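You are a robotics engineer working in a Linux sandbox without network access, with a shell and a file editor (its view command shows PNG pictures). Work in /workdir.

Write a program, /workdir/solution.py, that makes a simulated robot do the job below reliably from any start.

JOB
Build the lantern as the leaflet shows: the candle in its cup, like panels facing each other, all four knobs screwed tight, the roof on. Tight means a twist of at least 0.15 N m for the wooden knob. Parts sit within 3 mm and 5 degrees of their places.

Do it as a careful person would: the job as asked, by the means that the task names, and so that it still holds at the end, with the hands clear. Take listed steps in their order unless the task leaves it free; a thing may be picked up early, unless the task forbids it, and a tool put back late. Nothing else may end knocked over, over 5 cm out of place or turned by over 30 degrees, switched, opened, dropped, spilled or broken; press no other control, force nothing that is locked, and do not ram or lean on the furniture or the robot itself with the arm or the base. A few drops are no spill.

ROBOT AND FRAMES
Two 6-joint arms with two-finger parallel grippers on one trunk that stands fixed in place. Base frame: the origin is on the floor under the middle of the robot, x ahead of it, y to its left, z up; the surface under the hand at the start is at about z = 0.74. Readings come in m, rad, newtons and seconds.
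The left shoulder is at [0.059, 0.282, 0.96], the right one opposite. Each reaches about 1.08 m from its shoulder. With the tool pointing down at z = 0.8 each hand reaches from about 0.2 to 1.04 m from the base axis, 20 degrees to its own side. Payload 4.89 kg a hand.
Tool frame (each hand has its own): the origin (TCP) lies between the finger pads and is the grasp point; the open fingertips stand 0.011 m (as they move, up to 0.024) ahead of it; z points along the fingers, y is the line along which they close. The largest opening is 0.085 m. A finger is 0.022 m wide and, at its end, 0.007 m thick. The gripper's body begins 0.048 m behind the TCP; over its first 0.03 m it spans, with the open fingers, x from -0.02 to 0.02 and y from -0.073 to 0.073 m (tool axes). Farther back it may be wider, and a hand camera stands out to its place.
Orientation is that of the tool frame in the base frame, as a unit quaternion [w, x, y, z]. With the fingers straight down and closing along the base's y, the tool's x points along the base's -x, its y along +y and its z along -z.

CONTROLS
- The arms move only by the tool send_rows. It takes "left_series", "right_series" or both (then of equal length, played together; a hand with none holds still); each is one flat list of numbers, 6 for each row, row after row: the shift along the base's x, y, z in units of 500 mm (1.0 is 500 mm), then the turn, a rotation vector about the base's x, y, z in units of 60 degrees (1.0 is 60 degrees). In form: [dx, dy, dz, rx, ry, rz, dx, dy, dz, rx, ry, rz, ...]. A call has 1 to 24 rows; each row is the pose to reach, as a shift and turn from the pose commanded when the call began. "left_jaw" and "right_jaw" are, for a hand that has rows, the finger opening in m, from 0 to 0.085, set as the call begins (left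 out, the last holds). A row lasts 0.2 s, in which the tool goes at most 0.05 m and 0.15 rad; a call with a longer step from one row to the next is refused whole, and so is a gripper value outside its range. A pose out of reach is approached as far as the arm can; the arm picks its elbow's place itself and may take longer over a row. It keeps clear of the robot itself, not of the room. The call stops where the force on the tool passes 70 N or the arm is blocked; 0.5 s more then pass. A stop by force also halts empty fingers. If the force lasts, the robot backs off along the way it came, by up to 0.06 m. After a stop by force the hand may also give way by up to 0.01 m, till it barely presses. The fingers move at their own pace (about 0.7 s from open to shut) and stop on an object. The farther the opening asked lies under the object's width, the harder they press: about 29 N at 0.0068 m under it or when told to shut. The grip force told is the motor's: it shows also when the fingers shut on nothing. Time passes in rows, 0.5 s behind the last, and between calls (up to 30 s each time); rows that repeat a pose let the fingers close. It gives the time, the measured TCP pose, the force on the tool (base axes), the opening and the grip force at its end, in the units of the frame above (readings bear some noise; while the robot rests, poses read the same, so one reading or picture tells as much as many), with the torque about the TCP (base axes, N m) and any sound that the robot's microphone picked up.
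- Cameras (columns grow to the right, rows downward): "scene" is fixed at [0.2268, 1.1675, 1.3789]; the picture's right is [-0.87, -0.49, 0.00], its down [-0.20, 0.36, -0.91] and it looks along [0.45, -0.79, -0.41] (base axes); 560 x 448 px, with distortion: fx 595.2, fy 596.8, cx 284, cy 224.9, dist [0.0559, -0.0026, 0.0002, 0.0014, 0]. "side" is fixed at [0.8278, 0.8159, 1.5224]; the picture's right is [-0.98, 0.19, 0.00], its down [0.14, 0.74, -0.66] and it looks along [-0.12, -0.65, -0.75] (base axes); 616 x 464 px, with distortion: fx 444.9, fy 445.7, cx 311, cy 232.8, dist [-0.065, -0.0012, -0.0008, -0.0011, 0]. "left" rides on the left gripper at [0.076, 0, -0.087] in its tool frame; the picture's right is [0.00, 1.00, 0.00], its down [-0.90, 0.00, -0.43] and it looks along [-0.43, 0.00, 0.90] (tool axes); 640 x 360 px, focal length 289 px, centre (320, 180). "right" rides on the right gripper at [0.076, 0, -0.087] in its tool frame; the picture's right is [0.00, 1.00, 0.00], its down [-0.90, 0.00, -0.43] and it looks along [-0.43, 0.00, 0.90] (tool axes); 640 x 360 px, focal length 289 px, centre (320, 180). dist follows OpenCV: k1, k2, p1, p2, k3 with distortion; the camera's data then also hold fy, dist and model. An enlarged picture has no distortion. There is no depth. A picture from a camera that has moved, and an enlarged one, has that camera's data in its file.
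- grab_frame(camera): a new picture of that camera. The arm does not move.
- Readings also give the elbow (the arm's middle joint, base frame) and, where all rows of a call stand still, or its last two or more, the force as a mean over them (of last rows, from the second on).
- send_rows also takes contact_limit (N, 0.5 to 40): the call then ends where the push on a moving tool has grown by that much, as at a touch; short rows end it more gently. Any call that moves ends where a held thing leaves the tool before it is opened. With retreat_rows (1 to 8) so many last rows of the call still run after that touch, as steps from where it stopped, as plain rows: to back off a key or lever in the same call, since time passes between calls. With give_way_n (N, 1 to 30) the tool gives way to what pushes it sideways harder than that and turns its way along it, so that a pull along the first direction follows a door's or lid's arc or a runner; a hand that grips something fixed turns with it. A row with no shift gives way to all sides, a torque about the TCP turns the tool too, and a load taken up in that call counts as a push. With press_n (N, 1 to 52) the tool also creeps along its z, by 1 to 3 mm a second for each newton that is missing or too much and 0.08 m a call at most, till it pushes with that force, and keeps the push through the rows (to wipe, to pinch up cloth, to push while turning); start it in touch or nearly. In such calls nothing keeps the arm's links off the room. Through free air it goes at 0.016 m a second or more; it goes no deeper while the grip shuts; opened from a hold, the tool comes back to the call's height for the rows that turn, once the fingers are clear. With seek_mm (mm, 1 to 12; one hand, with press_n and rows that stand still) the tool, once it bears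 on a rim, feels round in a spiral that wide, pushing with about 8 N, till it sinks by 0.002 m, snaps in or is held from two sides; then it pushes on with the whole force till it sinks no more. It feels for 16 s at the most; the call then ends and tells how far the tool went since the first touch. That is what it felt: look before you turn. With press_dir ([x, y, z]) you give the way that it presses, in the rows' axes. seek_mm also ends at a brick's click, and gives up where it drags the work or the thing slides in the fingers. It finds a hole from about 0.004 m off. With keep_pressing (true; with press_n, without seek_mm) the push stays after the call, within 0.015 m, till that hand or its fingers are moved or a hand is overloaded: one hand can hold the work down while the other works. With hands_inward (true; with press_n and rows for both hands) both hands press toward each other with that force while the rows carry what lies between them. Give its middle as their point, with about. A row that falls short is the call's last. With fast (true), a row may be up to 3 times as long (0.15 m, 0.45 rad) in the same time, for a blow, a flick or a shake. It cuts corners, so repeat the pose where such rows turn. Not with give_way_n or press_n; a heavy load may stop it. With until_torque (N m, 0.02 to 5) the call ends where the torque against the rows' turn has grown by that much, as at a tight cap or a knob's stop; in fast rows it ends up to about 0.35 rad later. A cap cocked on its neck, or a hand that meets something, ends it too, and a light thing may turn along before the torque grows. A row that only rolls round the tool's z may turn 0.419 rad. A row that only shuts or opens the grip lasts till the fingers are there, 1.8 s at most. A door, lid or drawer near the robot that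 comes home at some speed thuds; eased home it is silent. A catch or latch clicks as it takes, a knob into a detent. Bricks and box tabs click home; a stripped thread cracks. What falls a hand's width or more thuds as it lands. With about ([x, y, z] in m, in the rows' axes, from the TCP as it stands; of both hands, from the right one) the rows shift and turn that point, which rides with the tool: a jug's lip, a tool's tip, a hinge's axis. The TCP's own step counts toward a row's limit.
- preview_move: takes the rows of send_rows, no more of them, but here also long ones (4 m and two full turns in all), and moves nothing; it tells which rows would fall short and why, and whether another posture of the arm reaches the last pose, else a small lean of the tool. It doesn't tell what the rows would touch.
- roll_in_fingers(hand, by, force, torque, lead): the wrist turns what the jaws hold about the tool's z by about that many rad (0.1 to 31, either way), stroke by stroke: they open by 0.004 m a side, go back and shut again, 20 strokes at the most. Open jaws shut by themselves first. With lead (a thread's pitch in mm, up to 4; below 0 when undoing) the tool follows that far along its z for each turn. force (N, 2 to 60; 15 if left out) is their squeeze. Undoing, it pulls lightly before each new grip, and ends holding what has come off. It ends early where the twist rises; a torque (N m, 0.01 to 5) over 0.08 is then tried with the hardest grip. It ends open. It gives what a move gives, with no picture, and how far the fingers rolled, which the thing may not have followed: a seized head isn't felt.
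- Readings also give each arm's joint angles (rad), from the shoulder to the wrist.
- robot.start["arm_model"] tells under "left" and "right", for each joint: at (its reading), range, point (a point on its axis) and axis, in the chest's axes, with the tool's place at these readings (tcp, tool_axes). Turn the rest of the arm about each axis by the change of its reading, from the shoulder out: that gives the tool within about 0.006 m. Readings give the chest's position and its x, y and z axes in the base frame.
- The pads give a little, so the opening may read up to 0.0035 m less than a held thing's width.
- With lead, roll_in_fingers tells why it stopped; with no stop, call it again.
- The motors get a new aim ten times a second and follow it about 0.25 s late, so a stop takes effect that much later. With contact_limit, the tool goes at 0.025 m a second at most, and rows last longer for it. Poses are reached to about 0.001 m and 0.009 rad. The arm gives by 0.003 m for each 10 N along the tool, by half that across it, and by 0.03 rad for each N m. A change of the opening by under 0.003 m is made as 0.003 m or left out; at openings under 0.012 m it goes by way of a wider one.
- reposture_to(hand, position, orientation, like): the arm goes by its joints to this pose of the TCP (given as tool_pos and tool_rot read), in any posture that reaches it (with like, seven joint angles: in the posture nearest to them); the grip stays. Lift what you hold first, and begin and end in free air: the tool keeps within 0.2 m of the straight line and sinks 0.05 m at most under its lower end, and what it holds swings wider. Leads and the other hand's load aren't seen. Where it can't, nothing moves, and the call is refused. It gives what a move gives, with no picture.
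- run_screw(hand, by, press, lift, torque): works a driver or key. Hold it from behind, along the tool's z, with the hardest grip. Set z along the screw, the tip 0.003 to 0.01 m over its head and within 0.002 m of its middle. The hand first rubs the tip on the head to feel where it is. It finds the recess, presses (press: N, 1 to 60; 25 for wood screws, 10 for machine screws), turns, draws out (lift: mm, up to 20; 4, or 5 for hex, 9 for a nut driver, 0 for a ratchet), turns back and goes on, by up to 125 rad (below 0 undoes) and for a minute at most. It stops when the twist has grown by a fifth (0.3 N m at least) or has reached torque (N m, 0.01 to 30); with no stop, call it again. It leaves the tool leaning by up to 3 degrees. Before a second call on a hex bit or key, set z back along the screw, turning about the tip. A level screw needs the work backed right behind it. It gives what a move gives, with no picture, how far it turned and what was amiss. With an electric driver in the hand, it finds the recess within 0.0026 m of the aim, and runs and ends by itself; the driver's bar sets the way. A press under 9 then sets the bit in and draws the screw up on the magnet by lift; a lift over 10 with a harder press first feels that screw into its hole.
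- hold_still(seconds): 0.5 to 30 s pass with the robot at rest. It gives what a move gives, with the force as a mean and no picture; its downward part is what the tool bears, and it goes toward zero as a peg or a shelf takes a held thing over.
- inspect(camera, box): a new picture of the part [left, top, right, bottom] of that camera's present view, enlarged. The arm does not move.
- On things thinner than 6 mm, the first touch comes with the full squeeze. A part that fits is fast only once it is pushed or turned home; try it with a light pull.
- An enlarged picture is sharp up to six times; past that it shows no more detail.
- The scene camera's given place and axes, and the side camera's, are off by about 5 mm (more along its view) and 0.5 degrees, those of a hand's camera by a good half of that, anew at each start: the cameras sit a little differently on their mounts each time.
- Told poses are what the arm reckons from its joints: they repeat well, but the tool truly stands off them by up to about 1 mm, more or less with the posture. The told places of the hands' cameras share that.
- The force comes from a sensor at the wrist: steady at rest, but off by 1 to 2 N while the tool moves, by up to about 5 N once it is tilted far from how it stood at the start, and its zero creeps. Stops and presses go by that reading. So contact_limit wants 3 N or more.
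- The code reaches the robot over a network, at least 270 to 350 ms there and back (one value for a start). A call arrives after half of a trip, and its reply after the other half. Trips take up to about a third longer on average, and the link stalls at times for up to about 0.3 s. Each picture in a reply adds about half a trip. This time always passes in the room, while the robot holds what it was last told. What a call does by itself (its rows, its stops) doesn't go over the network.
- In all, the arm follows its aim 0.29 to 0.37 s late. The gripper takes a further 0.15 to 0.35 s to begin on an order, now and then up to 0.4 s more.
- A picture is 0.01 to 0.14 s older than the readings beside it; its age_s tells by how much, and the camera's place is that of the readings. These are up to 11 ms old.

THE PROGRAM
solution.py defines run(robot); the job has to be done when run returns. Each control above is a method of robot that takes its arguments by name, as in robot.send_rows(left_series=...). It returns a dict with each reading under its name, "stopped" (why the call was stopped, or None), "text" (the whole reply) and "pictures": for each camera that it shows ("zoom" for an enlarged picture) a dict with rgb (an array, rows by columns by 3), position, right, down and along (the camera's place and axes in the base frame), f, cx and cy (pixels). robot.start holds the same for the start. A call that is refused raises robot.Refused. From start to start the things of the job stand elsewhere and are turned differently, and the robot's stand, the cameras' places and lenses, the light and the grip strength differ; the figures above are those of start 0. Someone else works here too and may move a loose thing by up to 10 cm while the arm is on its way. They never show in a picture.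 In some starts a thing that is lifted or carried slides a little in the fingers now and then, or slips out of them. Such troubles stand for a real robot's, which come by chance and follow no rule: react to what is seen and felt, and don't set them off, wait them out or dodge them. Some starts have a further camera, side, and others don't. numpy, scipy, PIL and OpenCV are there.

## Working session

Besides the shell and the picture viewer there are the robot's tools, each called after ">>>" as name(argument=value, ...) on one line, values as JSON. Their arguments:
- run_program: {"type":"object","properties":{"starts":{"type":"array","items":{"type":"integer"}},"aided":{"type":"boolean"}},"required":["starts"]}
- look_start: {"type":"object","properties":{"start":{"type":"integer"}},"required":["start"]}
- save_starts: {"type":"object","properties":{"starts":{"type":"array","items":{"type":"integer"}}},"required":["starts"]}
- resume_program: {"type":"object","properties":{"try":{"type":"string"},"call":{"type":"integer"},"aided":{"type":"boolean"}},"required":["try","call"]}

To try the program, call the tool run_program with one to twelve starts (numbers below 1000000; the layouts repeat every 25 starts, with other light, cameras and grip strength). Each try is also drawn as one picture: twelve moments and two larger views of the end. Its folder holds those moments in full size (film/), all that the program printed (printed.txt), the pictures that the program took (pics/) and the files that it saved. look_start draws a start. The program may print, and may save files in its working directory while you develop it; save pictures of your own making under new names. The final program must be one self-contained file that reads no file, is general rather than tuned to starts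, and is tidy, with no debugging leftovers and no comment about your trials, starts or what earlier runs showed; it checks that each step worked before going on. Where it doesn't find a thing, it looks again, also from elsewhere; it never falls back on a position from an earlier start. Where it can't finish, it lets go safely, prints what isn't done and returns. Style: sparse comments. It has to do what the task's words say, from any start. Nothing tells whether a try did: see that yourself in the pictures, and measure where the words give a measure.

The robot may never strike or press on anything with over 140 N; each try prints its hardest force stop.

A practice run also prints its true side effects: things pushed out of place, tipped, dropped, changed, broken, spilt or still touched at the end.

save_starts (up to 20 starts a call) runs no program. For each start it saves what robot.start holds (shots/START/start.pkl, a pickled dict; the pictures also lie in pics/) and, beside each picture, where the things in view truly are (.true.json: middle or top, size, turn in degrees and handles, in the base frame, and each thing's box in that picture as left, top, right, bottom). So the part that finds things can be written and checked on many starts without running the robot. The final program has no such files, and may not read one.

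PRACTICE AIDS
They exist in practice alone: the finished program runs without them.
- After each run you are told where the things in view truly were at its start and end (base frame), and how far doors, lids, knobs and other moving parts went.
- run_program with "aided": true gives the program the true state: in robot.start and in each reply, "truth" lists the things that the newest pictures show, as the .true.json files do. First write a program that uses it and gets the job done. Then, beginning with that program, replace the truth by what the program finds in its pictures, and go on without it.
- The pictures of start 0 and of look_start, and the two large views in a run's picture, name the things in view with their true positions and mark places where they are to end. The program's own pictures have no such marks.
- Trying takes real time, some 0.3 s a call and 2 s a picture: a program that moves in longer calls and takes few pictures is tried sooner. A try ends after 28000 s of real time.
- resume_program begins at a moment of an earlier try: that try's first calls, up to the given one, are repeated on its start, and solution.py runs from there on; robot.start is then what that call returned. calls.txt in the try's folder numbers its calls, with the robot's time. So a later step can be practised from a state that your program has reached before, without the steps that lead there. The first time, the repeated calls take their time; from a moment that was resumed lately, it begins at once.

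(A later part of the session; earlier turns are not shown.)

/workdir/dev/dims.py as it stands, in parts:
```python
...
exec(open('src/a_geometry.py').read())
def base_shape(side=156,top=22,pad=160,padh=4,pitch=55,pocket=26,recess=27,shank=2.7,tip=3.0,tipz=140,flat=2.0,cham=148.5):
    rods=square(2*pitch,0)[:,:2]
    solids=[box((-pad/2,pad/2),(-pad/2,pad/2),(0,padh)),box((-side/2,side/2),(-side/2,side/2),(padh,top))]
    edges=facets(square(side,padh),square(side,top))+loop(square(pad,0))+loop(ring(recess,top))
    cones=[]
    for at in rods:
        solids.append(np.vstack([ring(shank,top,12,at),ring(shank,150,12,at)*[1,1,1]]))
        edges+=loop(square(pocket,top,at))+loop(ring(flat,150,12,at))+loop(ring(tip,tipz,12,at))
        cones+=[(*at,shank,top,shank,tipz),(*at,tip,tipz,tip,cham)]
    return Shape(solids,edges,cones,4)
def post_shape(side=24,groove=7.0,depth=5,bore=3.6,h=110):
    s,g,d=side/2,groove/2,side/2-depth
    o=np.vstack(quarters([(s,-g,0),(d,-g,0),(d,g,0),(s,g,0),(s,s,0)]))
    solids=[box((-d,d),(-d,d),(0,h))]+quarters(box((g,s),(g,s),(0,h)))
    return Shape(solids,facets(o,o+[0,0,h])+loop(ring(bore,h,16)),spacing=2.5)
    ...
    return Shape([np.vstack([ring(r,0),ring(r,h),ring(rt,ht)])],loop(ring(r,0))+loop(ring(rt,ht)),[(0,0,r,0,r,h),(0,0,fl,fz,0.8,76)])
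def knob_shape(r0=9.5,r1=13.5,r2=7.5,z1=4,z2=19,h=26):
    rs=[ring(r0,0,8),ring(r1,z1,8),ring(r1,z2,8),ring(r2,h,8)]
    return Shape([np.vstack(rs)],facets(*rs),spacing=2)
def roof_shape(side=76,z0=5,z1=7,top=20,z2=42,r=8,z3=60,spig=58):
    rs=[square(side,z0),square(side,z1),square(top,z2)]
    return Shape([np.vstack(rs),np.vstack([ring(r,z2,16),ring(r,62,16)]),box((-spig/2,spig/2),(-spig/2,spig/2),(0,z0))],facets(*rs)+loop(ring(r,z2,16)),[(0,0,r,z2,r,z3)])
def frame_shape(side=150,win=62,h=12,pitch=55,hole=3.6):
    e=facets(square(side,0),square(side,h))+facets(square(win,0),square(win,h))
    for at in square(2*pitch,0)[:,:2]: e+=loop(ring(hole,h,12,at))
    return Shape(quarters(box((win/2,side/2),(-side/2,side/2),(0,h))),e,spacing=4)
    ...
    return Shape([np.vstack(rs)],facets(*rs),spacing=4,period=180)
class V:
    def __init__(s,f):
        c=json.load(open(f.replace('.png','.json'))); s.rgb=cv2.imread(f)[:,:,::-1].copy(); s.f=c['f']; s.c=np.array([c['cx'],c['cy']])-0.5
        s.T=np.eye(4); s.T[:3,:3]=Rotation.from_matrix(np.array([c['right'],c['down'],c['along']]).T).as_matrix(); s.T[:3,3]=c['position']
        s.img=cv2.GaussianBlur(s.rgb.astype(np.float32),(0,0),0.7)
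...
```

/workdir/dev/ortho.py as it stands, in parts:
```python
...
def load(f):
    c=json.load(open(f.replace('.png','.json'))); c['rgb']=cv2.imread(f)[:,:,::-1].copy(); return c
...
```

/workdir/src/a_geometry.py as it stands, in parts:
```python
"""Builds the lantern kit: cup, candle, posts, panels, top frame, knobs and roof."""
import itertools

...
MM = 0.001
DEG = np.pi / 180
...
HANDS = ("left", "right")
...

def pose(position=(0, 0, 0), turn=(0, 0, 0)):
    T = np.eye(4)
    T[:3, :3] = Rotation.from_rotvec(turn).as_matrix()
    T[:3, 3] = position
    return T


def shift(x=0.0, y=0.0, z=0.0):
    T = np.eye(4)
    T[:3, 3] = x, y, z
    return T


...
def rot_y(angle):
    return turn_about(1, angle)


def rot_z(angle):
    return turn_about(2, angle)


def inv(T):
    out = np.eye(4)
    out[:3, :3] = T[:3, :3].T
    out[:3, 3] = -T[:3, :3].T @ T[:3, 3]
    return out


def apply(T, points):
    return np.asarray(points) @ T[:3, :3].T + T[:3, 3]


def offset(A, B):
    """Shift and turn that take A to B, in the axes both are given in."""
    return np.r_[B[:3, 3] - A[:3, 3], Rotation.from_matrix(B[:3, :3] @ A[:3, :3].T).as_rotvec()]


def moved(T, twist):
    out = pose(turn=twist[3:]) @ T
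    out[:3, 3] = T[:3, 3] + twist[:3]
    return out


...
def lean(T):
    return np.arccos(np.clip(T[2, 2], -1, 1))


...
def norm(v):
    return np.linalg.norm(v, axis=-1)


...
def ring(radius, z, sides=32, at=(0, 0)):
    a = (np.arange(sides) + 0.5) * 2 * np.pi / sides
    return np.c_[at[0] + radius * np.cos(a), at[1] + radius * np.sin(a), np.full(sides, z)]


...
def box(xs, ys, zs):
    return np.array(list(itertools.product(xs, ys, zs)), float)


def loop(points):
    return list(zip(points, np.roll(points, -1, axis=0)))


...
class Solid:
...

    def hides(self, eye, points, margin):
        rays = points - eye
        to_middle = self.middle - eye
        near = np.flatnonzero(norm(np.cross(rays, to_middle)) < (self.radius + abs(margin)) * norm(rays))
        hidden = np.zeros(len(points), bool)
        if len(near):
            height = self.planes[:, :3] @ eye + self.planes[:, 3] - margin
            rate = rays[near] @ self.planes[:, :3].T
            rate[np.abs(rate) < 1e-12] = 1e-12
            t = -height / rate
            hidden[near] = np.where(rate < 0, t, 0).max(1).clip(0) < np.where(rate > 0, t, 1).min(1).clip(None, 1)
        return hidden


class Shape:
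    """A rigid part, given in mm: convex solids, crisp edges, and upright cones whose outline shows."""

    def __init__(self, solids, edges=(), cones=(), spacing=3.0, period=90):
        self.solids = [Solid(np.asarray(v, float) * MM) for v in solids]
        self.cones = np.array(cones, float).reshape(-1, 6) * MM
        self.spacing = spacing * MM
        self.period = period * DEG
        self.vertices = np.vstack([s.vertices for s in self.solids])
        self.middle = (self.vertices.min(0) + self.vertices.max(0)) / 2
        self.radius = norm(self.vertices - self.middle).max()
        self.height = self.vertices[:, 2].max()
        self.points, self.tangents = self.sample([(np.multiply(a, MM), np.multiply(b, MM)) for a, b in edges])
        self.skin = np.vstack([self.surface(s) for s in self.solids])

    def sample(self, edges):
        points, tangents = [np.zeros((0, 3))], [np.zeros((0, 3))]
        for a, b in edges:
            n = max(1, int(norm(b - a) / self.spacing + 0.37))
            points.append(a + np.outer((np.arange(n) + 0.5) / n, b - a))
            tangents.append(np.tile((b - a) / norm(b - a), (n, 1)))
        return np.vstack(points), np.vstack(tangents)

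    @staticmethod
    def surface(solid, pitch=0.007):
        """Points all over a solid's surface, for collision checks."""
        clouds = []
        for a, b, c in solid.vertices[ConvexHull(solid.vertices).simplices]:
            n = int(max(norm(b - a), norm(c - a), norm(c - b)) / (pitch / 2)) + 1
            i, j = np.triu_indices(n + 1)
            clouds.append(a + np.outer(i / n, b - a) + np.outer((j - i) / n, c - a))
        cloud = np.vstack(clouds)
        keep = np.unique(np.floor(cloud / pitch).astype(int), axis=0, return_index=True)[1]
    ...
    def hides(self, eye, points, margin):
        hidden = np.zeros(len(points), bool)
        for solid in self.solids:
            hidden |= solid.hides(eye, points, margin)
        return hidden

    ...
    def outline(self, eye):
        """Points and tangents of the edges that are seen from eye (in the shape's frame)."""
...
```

```bash
cd /workdir && ls runs/006_start4
cat > src/c_vision.py <<'E'


# ---------------------------------------------------------------- pictures and model fitting

CAMERA_PITCH = 25.48 * DEG
MOUNT = shift(0.0763, 0, -0.0872) @ rot_y(-CAMERA_PITCH) @ rot_z(np.pi / 2)
MOUNT_SPREAD = np.array([3 * MM] * 3 + [0.3 * DEG] * 3)
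RESTING = np.array([0.02, 0.02, 0.001, 0.002, 0.002, 0.3])


class View:
    """A hand camera's picture, with the tool's pose and the camera's true place on the tool."""

    def __init__(self, picture, mount, opening):
        told = np.eye(4)
        told[:3, :3] = Rotation.from_matrix(np.c_[picture["right"], picture["down"], picture["along"]]).as_matrix()
        told[:3, 3] = picture["position"]
        self.tool = told @ inv(MOUNT)
        self.mount = mount
        self.opening = opening
        self.f = picture["f"]
        self.centre = np.array([picture["cx"], picture["cy"]]) - 0.5
        self.rgb = np.asarray(picture["rgb"])
        self.size = np.array(self.rgb.shape[1::-1])
        self.image = cv2.GaussianBlur(self.rgb.astype(np.float32), (0, 0), 0.8)
        self.edges, self.noise = self.find_edges()
        self.fields = {}

    @property
    def camera(self):
        return self.tool @ self.mount

    def project(self, points):
        q = apply(inv(self.camera), points)
        return q[..., :2] / np.maximum(q[..., 2:], 1e-4) * self.f + self.centre

    def scale(self, point):
        """Pixels to the metre at this point."""
        return self.f / max(apply(inv(self.camera), point)[2], 0.02)

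    def shows(self, pixels, border=3):
        return (pixels > border).all(-1) & (pixels < self.size - 1 - border).all(-1)

    def read(self, image, pixels):
        grid = pixels.reshape(len(pixels), -1, 2).astype(np.float32)
        out = cv2.remap(image, grid, None, cv2.INTER_LINEAR, borderMode=cv2.BORDER_REPLICATE)
        return out.reshape(pixels.shape[:-1] + image.shape[2:])

    def find_edges(self):
        """Thin edges as unit vectors of twice their normal's angle, and the noise in the gradient."""
        gx, gy = (cv2.Sobel(self.image, cv2.CV_32F, *d, scale=1 / 8) for d in ((1, 0), (0, 1)))
        double = np.dstack([(gx * gx - gy * gy).sum(2), 2 * (gx * gy).sum(2)])
        power = norm(double) + 1e-6
        noise = max(1.0, 3 * float(np.sqrt(np.quantile(power[::4, ::4], 0.3))))
        angle = np.arctan2(double[..., 1], double[..., 0]) / 2
        x, y = np.meshgrid(*(np.arange(n, dtype=np.float32) for n in self.size))
        ridge = np.ones(power.shape, bool)
        for s in (-1, 1):
            ridge &= power >= cv2.remap(power, x + s * np.cos(angle), y + s * np.sin(angle), cv2.INTER_LINEAR)
        return double * (ridge / (power + 4 * noise ** 2))[..., None], noise

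    def free_of_gripper(self):
        if "free" not in self.fields:
            free = np.ones(self.rgb.shape[:2], np.uint8)
            for solid in gripper(self.opening).solids[:FINGER_SOLIDS]:
                corners = self.project(apply(self.tool, solid.vertices)).clip(-2e4, 2e4)
                cv2.fillConvexPoly(free, cv2.convexHull(corners.astype(np.int32)), 0)
            self.fields["free"] = cv2.erode(free, np.ones((2 * int(self.f / 100) + 1,) * 2, np.uint8))
        return self.fields["free"]

    def field(self, blur, masked):
        """Edges spread over some pixels; the third channel tells where the picture counts."""
        blur = 2 ** (np.round(2 * np.log2(max(blur, 0.8))) / 2)
        if (blur, masked) not in self.fields:
            free = self.free_of_gripper().astype(np.float32) if masked else np.ones(self.rgb.shape[:2], np.float32)
            free[[0, -1]] = free[:, [0, -1]] = 0
            spread = cv2.GaussianBlur(self.edges * free[..., None], (0, 0), blur) * float(2.5 * blur)
            self.fields[blur, masked] = np.dstack([spread * (free / np.maximum(norm(spread), 1))[..., None], free])
        return self.fields[blur, masked]

    def normals(self, points, tangents):
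        along = self.project(points + 1e-4 * tangents) - self.project(points)
        return along[:, ::-1] * [1, -1] / np.maximum(norm(along), 1e-9)[:, None]

    def nearest_edges(self, pixels, normals, reach):
        """Distance along each normal to the best edge, and how clear that edge is (0 to 1)."""
        steps = np.arange(-2 * np.ceil(reach) - 3, 2 * np.ceil(reach) + 4) / 2
        tangents = normals[:, ::-1] * [1, -1]
        grid = (pixels[:, None, None] + steps[:, None, None] * normals[:, None, None]
                + np.arange(-2, 3)[:, None] * tangents[:, None, None])
        profile = self.read(self.image, grid).mean(2)
        slope = norm(profile[:, 2:] - profile[:, :-2])
        before, here, after = slope[:, :-2], slope[:, 1:-1], slope[:, 2:]
        steps = steps[2:-2]
        merit = (here >= after) * (here > before) * here / (here + 6 * self.noise) * np.exp(-(steps / reach) ** 2)
        best = np.arange(len(pixels)), merit.argmax(1)
        before, here, after = before[best], here[best], after[best]
        distance = steps[best[1]] + 0.25 * ((before - after) / np.minimum(before - 2 * here + after, -1e-6)).clip(-1, 1)
        return distance, (merit[best] > 0) * here ** 2 / (here ** 2 + (1.5 * self.noise) ** 2)


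def visible_outline(view, shape, T, others):
    eye = view.camera[:3, 3]
    points, tangents = shape.outline(apply(inv(T), eye))
    world = apply(T, points)
    seen = view.shows(view.project(world)) if len(points) else np.zeros(0, bool)
    for other, P in others + ([] if shape is PADS else [(gripper(view.opening), view.tool)]):
        if seen.any():
            back = inv(P)
            seen[seen] = ~other.hides(apply(back, eye), apply(back, world[seen]), 0.7 * MM)
    return points[seen], tangents[seen]


def edge_support(view, points, tangents, shifts, blur, masked):
    """Summed edge response, and the number of points that count, for each shift of an outline."""
    field = view.field(blur, masked)
    nx, ny = view.normals(points + shifts.mean(0), tangents).T
    back = inv(view.camera)
    a, b = apply(back, points).astype(np.float32), (shifts @ back[:3, :3].T).astype(np.float32)
    zoom = np.float32(view.f) / np.maximum(a[:, 2] + b[:, 2:], np.float32(0.01))
    u, v = ((a[:, k] + b[:, k:k + 1]) * zoom + np.float32(view.centre[k]) for k in (0, 1))
    found = cv2.remap(field, u, v, cv2.INTER_LINEAR)
    return found[..., 0] @ (nx * nx - ny * ny) + found[..., 1] @ (2 * nx * ny), found[..., 2].sum(1)


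def best_guess(views, shape, guesses, shifts, step, others, masked=True):
    """Of all the guessed poses, each under all the shifts, the one that most edges agree with."""
    best, most = guesses[0], -np.inf
    for T in guesses:
        support, count = np.zeros(len(shifts)), np.zeros(len(shifts))
        for view in views:
            points, tangents = visible_outline(view, shape, T, others)
            if len(points) > 4:
                thin = slice(None, None, 1 + len(points) // 300)
                s, n = edge_support(view, apply(T, points[thin]), tangents[thin] @ T[:3, :3].T, shifts,
                                    0.6 * step * view.scale(apply(T, shape.middle)), masked)
                support += s
                count += n
        merit = support / np.maximum(count, 0.7 * count.max() + 1)
        if merit.max() > most:
            best, most = shift(*shifts[merit.argmax()]) @ T, merit.max()
    return best


def grid(reach, step, a=(1, 0, 0), b=(0, 1, 0)):
    ticks = np.arange(-round(reach / step), round(reach / step) + 1) * step
    return (ticks[:, None, None] * np.asarray(a) + ticks[:, None] * np.asarray(b)).reshape(-1, 3)


class Matches:
    """Edge points of a shape, each with the line in the picture that it was found on."""

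    def __init__(self, view, shape, T, others, reach):
        self.view = view
        self.points, tangents = visible_outline(view, shape, T, others)
        if not len(self.points):
            return
        world = apply(T, self.points)
        pixels = view.project(world)
        self.normals = view.normals(world, tangents @ T[:3, :3].T)
        reach = max(2.0, reach * view.scale(world.mean(0)))
        distance, self.clear = view.nearest_edges(pixels, self.normals, reach)
        self.lines = (pixels * self.normals).sum(1) + distance
        self.width = reach / 2

    def equations(self, T):
        """Residuals (pixels), their weights, and their change with the point's place."""
        camera = self.view.camera
        world = apply(T, self.points)
        q = apply(inv(camera), world)
        residual = self.lines - (self.view.project(world) * self.normals).sum(1)
        slope = np.c_[self.normals, -(self.normals * q[:, :2]).sum(1) / q[:, 2]] * self.view.f / q[:, 2:]
        return residual, self.clear / (1 + (residual / self.width) ** 2) ** 2, slope @ camera[:3, :3].T, world


class Fit:
    """A shape's pose, fitted to the edges in some views; quality is the share of its edges found."""

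    def __init__(self, views, shape, T, spread=RESTING, others=(), reach=1.5 * MM, prior=None, axes=None):
        prior = T if prior is None else prior
        axes = np.kron(np.eye(2), np.eye(3) if axes is None else axes)
        stiffness = axes @ np.diag(spread ** -2.0) @ axes.T
        self.pose, self.quality, self.count = T, 0.0, 0
        for share in (1, 0.7, 0.45, 0.3, 0.2):
            self.matches = [m for m in (Matches(v, shape, self.pose, list(others), share * reach) for v in views)
                            if len(m.points)]
            if not self.matches:
                return
            for _ in range(3):
                A, b = stiffness.copy(), stiffness @ offset(self.pose, prior)
                for match in self.matches:
                    residual, weight, slope, world = match.equations(self.pose)
                    J = np.c_[slope, np.cross(world - self.pose[:3, 3], slope)]
                    A += J.T @ (J * weight[:, None]) / 2
                    b += J.T @ (weight * residual) / 2
                self.pose = moved(self.pose, np.linalg.solve(A, b))
        weights = np.concatenate([m.equations(self.pose)[1] for m in self.matches])
        self.quality, self.count = weights.mean(), len(weights)


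def locate(views, shape, T, reach, swing, others=(), spread=RESTING):
    """Fits a shape that lies within reach (m) and swing (rad) of pose T, at that height."""
    others = list(others)
    step = max(reach / 14, 0.6 * MM, 0.8 / max(v.scale(T[:3, 3]) for v in views))
    while True:
        width = max(norm(shape.vertices[:, :2]).max(), shape.radius * np.sin(lean(T)))
        turns = round(swing * width / step / 1.5)
        guesses = [moved(T, [0, 0, 0, 0, 0, a]) for a in np.arange(-turns, turns + 1) * swing / max(turns, 1)]
        T = best_guess(views, shape, guesses, grid(reach, step), step, others)
        if step <= 1.5 * MM:
            return Fit(views, shape, T, spread, others, 1.5 * step + 0.5 * MM)
        reach, swing, step = 2 * step, min(swing, 3 * step / width), max(step / 3, 1.2 * MM)


def calibrate(mount, groups):
    """Corrects a camera's mount (in place) from groups of fits; each group saw one thing at rest."""
    poses = [fits[0].pose for fits, _, _ in groups]
    size = 6 + 6 * len(groups)
    for width in (30, 10, 4, 2, 1.5, 1.5):
        A, b = np.zeros((size, size)), np.zeros(size)
        A[:6, :6] = np.diag(MOUNT_SPREAD ** -2.0)
        b[:6] = A[:6, :6] @ offset(mount, MOUNT)
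        for k, (fits, prior, spread) in enumerate(groups):
            own = np.arange(6 + 6 * k, 12 + 6 * k)
            A[own, own] = spread ** -2.0
            b[own] = spread ** -2.0 * offset(poses[k], prior)
            both = np.r_[0:6, own]
            for fit in fits:
                for match in fit.matches:
                    trust = match.equations(fit.seen_as(match.view))[1]
                    residual, _, slope, world = match.equations(poses[k])
                    weight = trust / (1 + (residual / width) ** 2) * 30 / max(trust.sum(), 30)
                    tool, eye = match.view.tool[:3, :3], match.view.camera[:3, 3]
                    J = np.c_[-slope @ tool, -np.cross(world - eye, slope) @ tool,
                              slope, np.cross(world - poses[k][:3, 3], slope)]
                    A[np.ix_(both, both)] += J.T @ (J * weight[:, None])
                    b[both] += J.T @ (weight * residual)
        change = np.linalg.solve(A, b)
        mount[:] = moved(mount, change[:6])
        poses = [moved(T, change[6 + 6 * k:12 + 6 * k]) for k, T in enumerate(poses)]
    return poses
E
python3 - <<'E'
import re
p='/workdir/src/c_vision.py'; s=open(p).read()
s=s.replace("""        weights = np.concatenate([m.equations(self.pose)[1] for m in self.matches])
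""","""        for match in self.matches:
            match.trust = match.equations(self.pose)[1]
        weights = np.concatenate([m.trust for m in self.matches])
""")
s=s.replace("""                    trust = match.equations(fit.seen_as(match.view))[1]
""","")
s=s.replace("weight = trust / (1 + (residual / width) ** 2) * 30 / max(trust.sum(), 30)","weight = match.trust / (1 + (residual / width) ** 2) * 30 / max(match.trust.sum(), 30)")
open(p,'w').write(s)
E
cat > src/b_parts.py <<'E'


# ---------------------------------------------------------------- the gripper and the kit

FINGER_SOLIDS = 6
GRIPPERS = {}


def fingertip(opening):
    """How far the fingertips stand ahead of the tool's origin."""
    return np.sqrt(0.0572 ** 2 - (opening / 2 - 0.005) ** 2) - 0.0327


def gripper(opening):
    """The hand and wrist in the tool frame, fingers first."""
    w = round(opening / MM)
    if w not in GRIPPERS:
        y, tip = w / 2, fingertip(w * MM) / MM
        knuckle = 62 + 8 * (w / 85) ** 0.5
        finger = [box((-11, 11), (y, y + 7), (tip - 37.5, tip)),
                  box((-8, 8), (y + 7, y + 13.5), (tip - 40, tip - 6)),
                  np.vstack([box((-14, 14), (y + 3, y + 14), (tip - 39,)), box((-18, 18), (y + 2, y + 34), (tip - 48,)),
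                             box((-20, 20), (6, knuckle), (-62 - w / 4, -78 - w / 6))])]
        fingers = finger + [v * [1, -1, 1] for v in finger]
        palm = np.vstack([box((-20, 20), (-20, 20), (-48,)), box((-20, 20), (-42, 42), (-75, -100))])
        wrist = np.vstack([ring(39, -99, 12), ring(41, -300, 12)])
        camera = np.vstack([box((64, 99), (-13, 13), (-82, -115)), box((36,), (-6, 6), (-115, -128))])
        GRIPPERS[w] = Shape(fingers + [palm, wrist, camera, box((-56, -30), (-15, 15), (-82, -121))], pitch=9)
    return GRIPPERS[w]


PADS = None
E
python3 - <<'E'
p='/workdir/src/a_geometry.py'; s=open(p).read()
s=s.replace("def __init__(self, solids, edges=(), cones=(), spacing=3.0, period=90):","def __init__(self, solids, edges=(), cones=(), spacing=3.0, period=90, pitch=6.0):")
s=s.replace("        self.skin = np.vstack([self.surface(s) for s in self.solids])\n","        self.pitch = pitch * MM\n")
old=s[s.index("    @staticmethod\n    def surface"):s.index("    def hides(self, eye, points, margin):\n        hidden = np.zeros(len(points), bool)\n        for solid")]
new='''    @functools.cached_property
    def skin(self):
        """Points all over the surface, for collision checks."""
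        clouds = []
        for solid in self.solids:
            for a, b, c in solid.vertices[ConvexHull(solid.vertices).simplices]:
                n = int(2 * max(norm(b - a), norm(c - a), norm(c - b)) / self.pitch) + 1
                i, j = np.triu_indices(n + 1)
                clouds.append(a + np.outer(i / n, b - a) + np.outer((j - i) / n, c - a))
        cloud = np.vstack(clouds)
        keep = np.unique(np.floor(cloud / self.pitch).astype(int), axis=0, return_index=True)[1]
        return np.vstack([self.vertices, cloud[keep]])

'''
s=s.replace(old,new).replace("import itertools","import functools\nimport itertools")
open(p,'w').write(s)
E
cat > dev/common.py <<'E'
import glob,json,pickle,time,sys
for _f in sorted(glob.glob('/workdir/src/*.py')): exec(compile(open(_f).read(),_f,'exec'))
np.set_printoptions(precision=2,suppress=True,linewidth=170)
def loadpic(f):
    c=json.load(open(f.replace('.png','.json'))); c['rgb']=cv2.imread(f)[:,:,::-1].copy(); return c
def at(x,y,yaw,z=0.74): return pose((x,y,z),(0,0,yaw*DEG))
def draw(v,items,im=None):
    im=v.rgb.copy() if im is None else im
    for sh,T in items:
        P,_=visible_outline(v,sh,T,[])
        for p in v.project(apply(T,P)): cv2.circle(im,tuple(np.round(p*16).astype(int)),10,(255,0,0),-1,cv2.LINE_AA,4)
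    return im
def sheet(ims,out,cols=3,scale=1):
    ims=[cv2.resize(i,(640,360)) if i.shape[:2]!=(360,640) else i for i in ims]
    while len(ims)%cols: ims.append(ims[0]*0)
    W=np.vstack([np.hstack(ims[i:i+cols]) for i in range(0,len(ims),cols)])[:,:,::-1]
    cv2.imwrite(out,cv2.resize(W,None,fx=scale,fy=scale,interpolation=cv2.INTER_AREA))
E
python3 - <<'E'
s=open('/workdir/dev/dims.py').read()
a=s.index('def base_shape'); b=s.index('class V:')
open('/workdir/dev/shapes0.py','w').write(s[a:b].replace('top=22','top=24').replace('tipz=140','tipz=142').replace('padh=4','padh=4').replace('r0=9.5,r1=13.5,r2=7.5,z1=4','r0=9.5,r1=13.4,r2=8.2,z1=3').replace('z0=5,z1=7,top=20,z2=42','z0=6,z1=8,top=20,z2=43'))
E
cat > dev/cal.py <<'E'
exec(open('dev/common.py').read()); exec(open('dev/shapes0.py').read())
SH={'corner post':post_shape(),'top frame':frame_shape()}
res={}
for st in (4,6,16,19):
    data,truth=pickle.load(open(f'runs/006_start{st}/data.pkl','rb')); ims=[]
    for h in HANDS:
        mount=MOUNT.copy(); t0=time.time()
        items=[d for d in data if d[1]==h and d[0].startswith('cal')]
        w=items[0][0].split(); sh=SH[' '.join(w[1:3])]; T=at(*map(float,w[3:]))
        views=[View(d[2],mount,d[3]) for d in items]
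        for rnd in range(2):
            fits=[locate([v],sh,T,0.009 if rnd==0 else 0.002,2*DEG,spread=np.array([.02,.02,.004,.01,.01,.3])) for v in views]
            P=calibrate(mount,[(fits,T,RESTING*[1,1,3,2,2,1])])[0]
        print(st,h,'mount',offset(MOUNT,mount)*1000,'obj',offset(T,P)*1000,round(time.time()-t0,1))
        fits=[Fit([v],sh,P,RESTING*[1,1,.1,.1,.1,1]) for v in views]
        print('   q',np.array([f.quality for f in fits]),'dxy',np.array([norm(offset(P,f.pose)[:2])*1000 for f in fits]),'dyaw',np.array([offset(P,f.pose)[5]/DEG for f in fits]))
        ims+=[draw(v,[(sh,P)]) for v in views[::3]]
        res[st,h]=mount
    sheet(ims,f'm{st}.png')
pickle.dump(res,open('dev/mounts.pkl','wb'))
E
python3 dev/cal.py
```

```text
calls.txt
data.pkl
film
film.png
pics
printed.txt
solution.py
4 left mount [0. 0. 0. 0. 0. 0.] obj [0. 0. 0. 0. 0. 0.] 0.3
   q [0. 0. 0. 0. 0. 0. 0. 0.] dxy [0. 0. 0. 0. 0. 0. 0. 0.] dyaw [0. 0. 0. 0. 0. 0. 0. 0.]
4 right mount [0. 0. 0. 0. 0. 0.] obj [ 0.  0.  0.  0.  0. -0.] 0.4
   q [0. 0. 0. 0. 0. 0. 0. 0.] dxy [0. 0. 0. 0. 0. 0. 0. 0.] dyaw [0. 0. 0. 0. 0. 0. 0. 0.]
6 left mount [0. 0. 0. 0. 0. 0.] obj [0. 0. 0. 0. 0. 0.] 0.3
   q [0. 0. 0. 0. 0. 0. 0. 0.] dxy [0. 0. 0. 0. 0. 0. 0. 0.] dyaw [0. 0. 0. 0. 0. 0. 0. 0.]
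6 right mount [0. 0. 0. 0. 0. 0.] obj [0. 0. 0. 0. 0. 0.] 0.4
   q [0. 0. 0. 0. 0. 0. 0. 0.] dxy [0. 0. 0. 0. 0. 0. 0. 0.] dyaw [0. 0. 0. 0. 0. 0. 0. 0.]
16 left mount [0. 0. 0. 0. 0. 0.] obj [ 0.  0.  0.  0.  0. -0.] 0.3
   q [0. 0. 0. 0. 0. 0. 0. 0.] dxy [0. 0. 0. 0. 0. 0. 0. 0.] dyaw [0. 0. 0. 0. 0. 0. 0. 0.]
16 right mount [0. 0. 0. 0. 0. 0.] obj [0. 0. 0. 0. 0. 0.] 0.3
   q [0. 0. 0. 0. 0. 0. 0. 0.] dxy [0. 0. 0. 0. 0. 0. 0. 0.] dyaw [0. 0. 0. 0. 0. 0. 0. 0.]
19 left mount [0. 0. 0. 0. 0. 0.] obj [ 0.  0.  0.  0.  0. -0.] 0.3
   q [0. 0. 0. 0. 0. 0. 0. 0.] dxy [0. 0. 0. 0. 0. 0. 0. 0.] dyaw [0. 0. 0. 0. 0. 0. 0. 0.]
19 right mount [0. 0. 0. 0. 0. 0.] obj [ 0.  0.  0.  0.  0. -0.] 0.4
   q [0. 0. 0. 0. 0. 0. 0. 0.] dxy [0. 0. 0. 0. 0. 0. 0. 0.] dyaw [0. 0. 0. 0. 0. 0. 0. 0.]
```

```bash
cd /workdir && python3 - <<'E'
p='/workdir/src/b_parts.py'; s=open(p).read()
a=s.index('FINGER_SOLIDS = 6'); b=s.index('PADS = None')
s=s[:a]+'''def fingertip(opening):
    """How far the fingertips stand ahead of the tool's origin."""
    return np.sqrt(0.0572 ** 2 - (opening / 2 - 0.005) ** 2) - 0.0327


def finger_solids(opening_mm):
    y, tip = opening_mm / 2, fingertip(opening_mm * MM) / MM
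    knuckle = 62 + 8 * (opening_mm / 85) ** 0.5
    finger = [box((-11, 11), (y, y + 7), (tip - 37.5, tip)),
              box((-8, 8), (y + 7, y + 13.5), (tip - 40, tip - 6)),
              np.vstack([box((-14, 14), (y + 3, y + 14), (tip - 39,)), box((-18, 18), (y + 2, y + 34), (tip - 48,)),
                         box((-20, 20), (6, knuckle), (-62 - y / 2, -78 - y / 3))])]
    return finger + [v * [1, -1, 1] for v in finger]


@functools.cache
def fingers(opening_mm):
    return Shape(finger_solids(opening_mm))


@functools.cache
def gripper(opening_mm):
    """Fingers, palm, wrist and camera in the tool frame."""
    palm = np.vstack([box((-20, 20), (-20, 20), (-48,)), box((-20, 20), (-42, 42), (-75, -100))])
    wrist = np.vstack([ring(39, -99, 12), ring(41, -300, 12)])
    camera = np.vstack([box((64, 99), (-13, 13), (-82, -115)), box((36,), (-6, 6), (-115, -128))])
    return Shape(finger_solids(opening_mm) + [palm, wrist, camera, box((-56, -30), (-15, 15), (-82, -121))], pitch=8)


'''+s[b:]
open(p,'w').write(s)
p='/workdir/src/c_vision.py'; s=open(p).read()
s=s.replace("self.opening = opening","self.fingers = fingers(round(max(opening, 0) / MM))").replace("gripper(self.opening).solids[:FINGER_SOLIDS]","self.fingers.solids").replace("(gripper(view.opening), view.tool)","(view.fingers, view.tool)")
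open(p,'w').write(s)
E
python3 dev/cal.py
```

```text
4 left mount [-1.46 -0.35  4.4   3.5  -2.68  2.34] obj [-0.02  0.05  0.09 -1.58 -0.6  -2.43] 0.9
   q [0.75 0.7  0.75 0.71 0.76 0.82 0.73 0.78] dxy [0.2  0.05 0.06 0.01 0.16 0.14 0.29 0.04] dyaw [-0.41 -0.01  0.29  0.15  0.03  0.05  0.11  0.09]
4 right mount [-2.88  1.02 -1.37  1.01  4.85 -6.02] obj [-0.84 -0.   -1.74 -4.05  1.13  8.42] 0.9
   q [0.36 0.51 0.47 0.49 0.41 0.5  0.4  0.41] dxy [0.84 0.23 1.09 0.25 0.37 0.19 0.23 0.6 ] dyaw [ 0.16  0.01 -0.05  0.01 -0.11  0.01 -0.02  0.01]
6 left mount [-0.09 -0.43  0.08 -4.24 -0.48 -6.16] obj [ 1.08 -0.23  0.91 -1.82 -2.26  8.94] 0.8
   q [0.58 0.74 0.78 0.66 0.72 0.74 0.72 0.73] dxy [0.08 0.03 0.07 0.05 0.04 0.05 0.16 0.26] dyaw [-0.38 -0.09  0.08  0.05 -0.15 -0.17 -0.08  0.03]
6 right mount [ 2.39 -0.16 -1.04  3.39 -2.51  1.1 ] obj [ 0.7   0.12  0.64 -2.47 -1.47 11.62] 0.8
   q [0.53 0.52 0.6  0.54 0.59 0.63 0.6  0.54] dxy [0.05 0.06 0.05 0.15 0.12 0.32 0.04 0.19] dyaw [ 0.04 -0.02  0.01 -0.02 -0.02 -0.01 -0.01 -0.  ]
16 left mount [-0.47 -1.25 -6.87 -4.85  1.7   1.41] obj [ 0.27  0.52 -0.39  0.78 -1.05  2.55] 0.8
   q [0.75 0.65 0.77 0.77 0.75 0.74 0.71 0.71] dxy [0.06 0.08 0.16 0.13 0.1  0.03 0.08 0.11] dyaw [-0.05 -0.26 -0.32 -0.27 -0.15 -0.09 -0.06 -0.01]
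16 right mount [-0.34 -1.41  0.82 -2.82  1.64 -2.03] obj [ 0.5   0.6   0.41  2.38 -1.03  0.46] 0.8
   q [0.53 0.49 0.61 0.52 0.56 0.56 0.56 0.49] dxy [0.08 0.19 0.21 0.33 0.1  0.25 0.27 0.19] dyaw [-0.05 -0.03  0.06 -0.03  0.01  0.03 -0.03  0.05]
19 left mount [-3.56 -3.57  0.62  0.39  0.05 -1.06] obj [ 0.53  0.5   0.13  0.45 -1.33  6.  ] 0.8
   q [0.82 0.75 0.78 0.63 0.65 0.79 0.7  0.75] dxy [0.02 0.06 0.11 0.13 0.19 0.19 0.22 0.15] dyaw [-0.22 -0.22  0.08 -0.15  0.09 -0.19 -0.21 -0.12]
19 right mount [  3.39  -0.17   3.6   -6.06 -15.82  -8.29] obj [ 0.84 -0.96 -1.53  2.18 -5.7   6.58] 0.8
   q [0.38 0.34 0.28 0.46 0.39 0.5  0.32 0.38] dxy [1.83 1.01 0.5  0.26 1.12 1.   0.46 1.82] dyaw [-0.22  0.1   0.05  0.01 -0.   -0.02  0.26 -0.13]
```

View /workdir/m19.png

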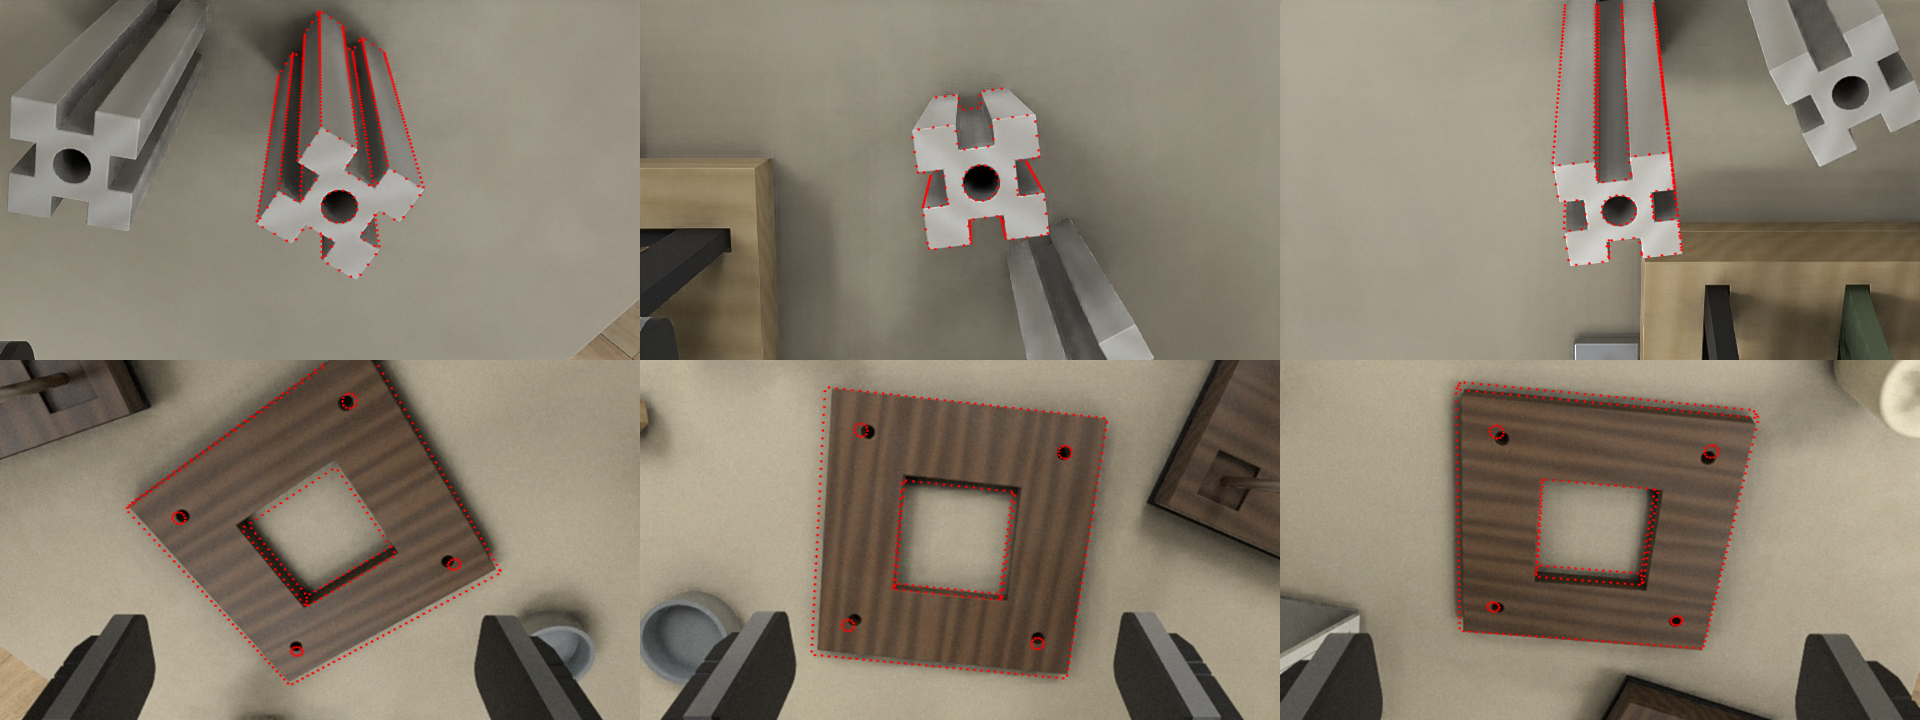

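```bash
cd /workdir && cat >> dev/shapes0.py <<'E'
def pads_shape(y=42.65,t=6.6,tip=11.0,L=37.5,w=11.0,r=4.0):
    a=np.linspace(0,np.pi/2,4)
    corner=np.c_[w-r+r*np.cos(a),0*a,tip-r+r*np.sin(a)]
    o=np.vstack([(w,0,tip-L),corner,corner[::-1]*[-1,1,1],(-w,0,tip-L)])
    solids=[];edges=[]
    for s in (1,-1):
        rs=[o+[0,s*y,0],o+[0,s*(y+t),0]]
        solids.append(np.vstack(rs)); edges+=loop(rs[0])[:-2]+loop(rs[1])[:4]+[(rs[0][0],rs[1][0])]+[(rs[0][-2],rs[0][-2]-[0,0,20])]
    return Shape(solids,edges,spacing=1.2)
E
cat > dev/pads.py <<'E'
exec(open('dev/common.py').read()); exec(open('dev/shapes0.py').read())
M=pickle.load(open('dev/mounts.pkl','rb')); PADS=pads_shape(); ims=[]
for st in (4,6,16,19):
    data,truth=pickle.load(open(f'runs/006_start{st}/data.pkl','rb'))
    vs=[View(d[2],M[st,'left'],d[3]) for d in data if d[1]=='left' and d[0]=='finger']
    for v in vs: v.tool=np.eye(4); ims.append(draw(v,[(PADS,np.eye(4))]))
sheet(ims,'m1.png',4,0.75)
E
python3 dev/pads.py
```

```text
(no output)
```

View /workdir/m1.png

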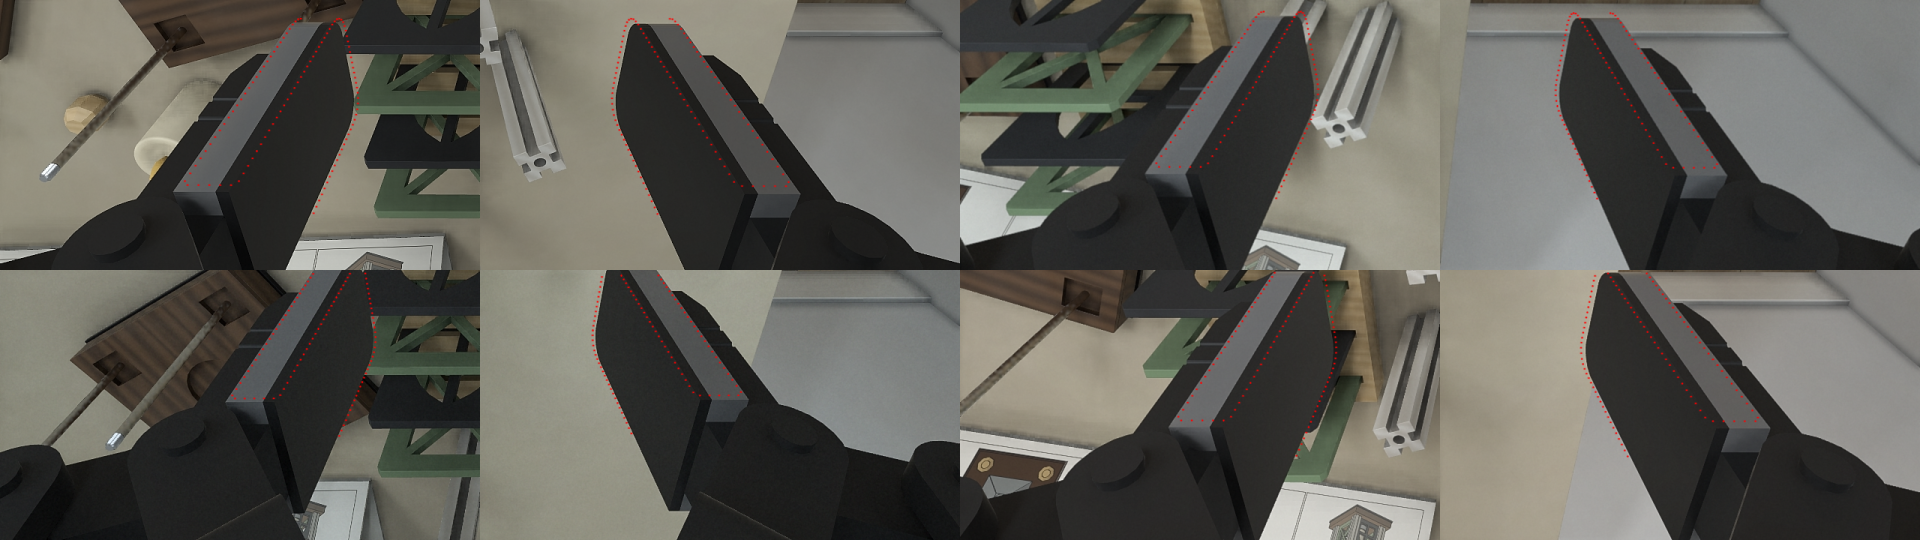

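```bash
cd /workdir && cat >> dev/shapes0.py <<'E'
def pads_shape(y=42.7,y1=43.8,y2=49.3,tip=10.0,back=-27.5,w=11.0,r=4.5):
    a=np.linspace(0,np.pi/2,4)
    corner=np.c_[w-r+r*np.cos(a),0*a,tip-r+r*np.sin(a)]
    o=np.vstack([(w,0,back),corner,corner[::-1]*[-1,1,1],(-w,0,back)])
    edges=[]
    for s in (1,-1):
        f,i,u=(o+[0,s*v,0] for v in (y,y1,y2))
        edges+=loop(f)[4:8]+[(f[-2],f[-2]-[0,0,20]),(i[0],i[1]),(u[0],u[1]),(i[0],u[0]),(i[2],u[2])]
    return Shape([box((0,1),(0,1),(-200,-199))],edges,spacing=1.2)
E
cat > dev/dims2.py <<'E'
exec(open('dev/common.py').read()); exec(open('dev/shapes0.py').read())
import inspect
from scipy.spatial import cKDTree
def fitdims(b,dims,sets,spread,reach=(1.5,1,1,.7,.5,.4,.3,.3),pads=False):
    global PADS
    d={k:inspect.signature(b).parameters[k].default for k in dims}; d0=dict(d); poses=[T for v,T in sets]
    for R in reach:
        sh=b(**d); alts=[b(**{**d,k:d[k]+0.02}) for k in dims]; n=len(dims)
        if pads: PADS=sh
        N=n+6*len(sets); A=np.zeros((N,N)); g=np.zeros(N); A[range(n),range(n)]=1/4; g[:n]=[(d0[k]-d[k])/4 for k in dims]; q=[]
        for i,(views,T0) in enumerate(sets):
            own=np.arange(n+6*i,n+6*i+6); A[own,own]=spread**-2.; g[own]=spread**-2.*offset(poses[i],T0); idx=np.r_[0:n,own]
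            for v in views:
                m=Matches(v,sh,poses[i],[],R*MM)
                if not len(m.points): continue
                r,w,s,W=m.equations(poses[i]); eye=apply(inv(poses[i]),v.camera[:3,3]); J=[]
                for a in alts:
                    Q=a.outline(eye)[0]; dd,ii=cKDTree(Q).query(m.points); J.append((((Q[ii]-m.points)*(dd<6e-5)[:,None]@poses[i][:3,:3].T)*s).sum(1)/0.02)
                J=np.c_[np.array(J).T,s,np.cross(W-poses[i][:3,3],s)]; A[np.ix_(idx,idx)]+=J.T@(J*w[:,None]); g[idx]+=J.T@(w*r); q.append(w.mean())
        x=np.linalg.solve(A,g)
        for k,e in zip(dims,x): d[k]+=e
        poses=[moved(T,x[n+6*i:n+6*i+6]) for i,T in enumerate(poses)]
    sd=np.sqrt(np.diag(np.linalg.inv(A)))
    print(b.__name__,' '.join(f'{k}={d[k]:.2f}±{e:.2f}' for k,e in zip(dims,sd)),'q',np.round(np.mean(q),2))
    return b(**d),poses
if __name__=='__main__':
    M=pickle.load(open('dev/mounts.pkl','rb')); sets=[]; ps=[]
    for st in (4,6,16,19):
        data,truth=pickle.load(open(f'runs/006_start{st}/data.pkl','rb'))
        vs=[View(d[2],M[st,'left'],d[3]) for d in data if d[1]=='left' and d[0]=='finger']
        for v in vs: v.tool=np.eye(4)
        sets.append((vs,np.eye(4)))
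        items=[d for d in data if d[1]=='left' and d[0].startswith('cal')]
        ps.append(([View(d[2],M[st,'left'],d[3]) for d in items],at(*map(float,items[0][0].split()[3:]))))
    sh,poses=fitdims(pads_shape,['y','y1','y2','tip','back','w','r'],sets,np.array([.0001]*3+[.0005]*3),pads=True)
    for T in poses: print(offset(np.eye(4),T)*1000)
    sheet([draw(v,[(sh,T)]) for (vs,_),T in zip(sets,poses) for v in vs][:4],'m1.png',2,0.75)
    ps=[(vs,locate(vs,post_shape(),T,0.003,2*DEG).pose) for vs,T in ps]
    fitdims(post_shape,['side','groove','depth','bore','h'],ps,RESTING)
E
python3 dev/dims2.py
```

```text
pads_shape y=42.92±0.04 y1=44.64±0.05 y2=49.72±0.06 tip=9.99±0.11 back=-27.52±0.09 w=10.95±0.06 r=4.57±0.19 q 0.94
[ 0.08 -0.05 -0.08 -0.33 -0.04  0.74]
[ 0.01 -0.08 -0.13 -0.42  0.01  0.27]
[-0.09  0.02  0.29 -0.12 -0.06  0.08]
[ 0.05  0.1  -0.08 -0.21  0.05 -0.02]
post_shape side=23.96±0.01 groove=7.16±0.01 depth=5.00±0.01 bore=3.67±0.01 h=110.80±0.13 q 0.7
```

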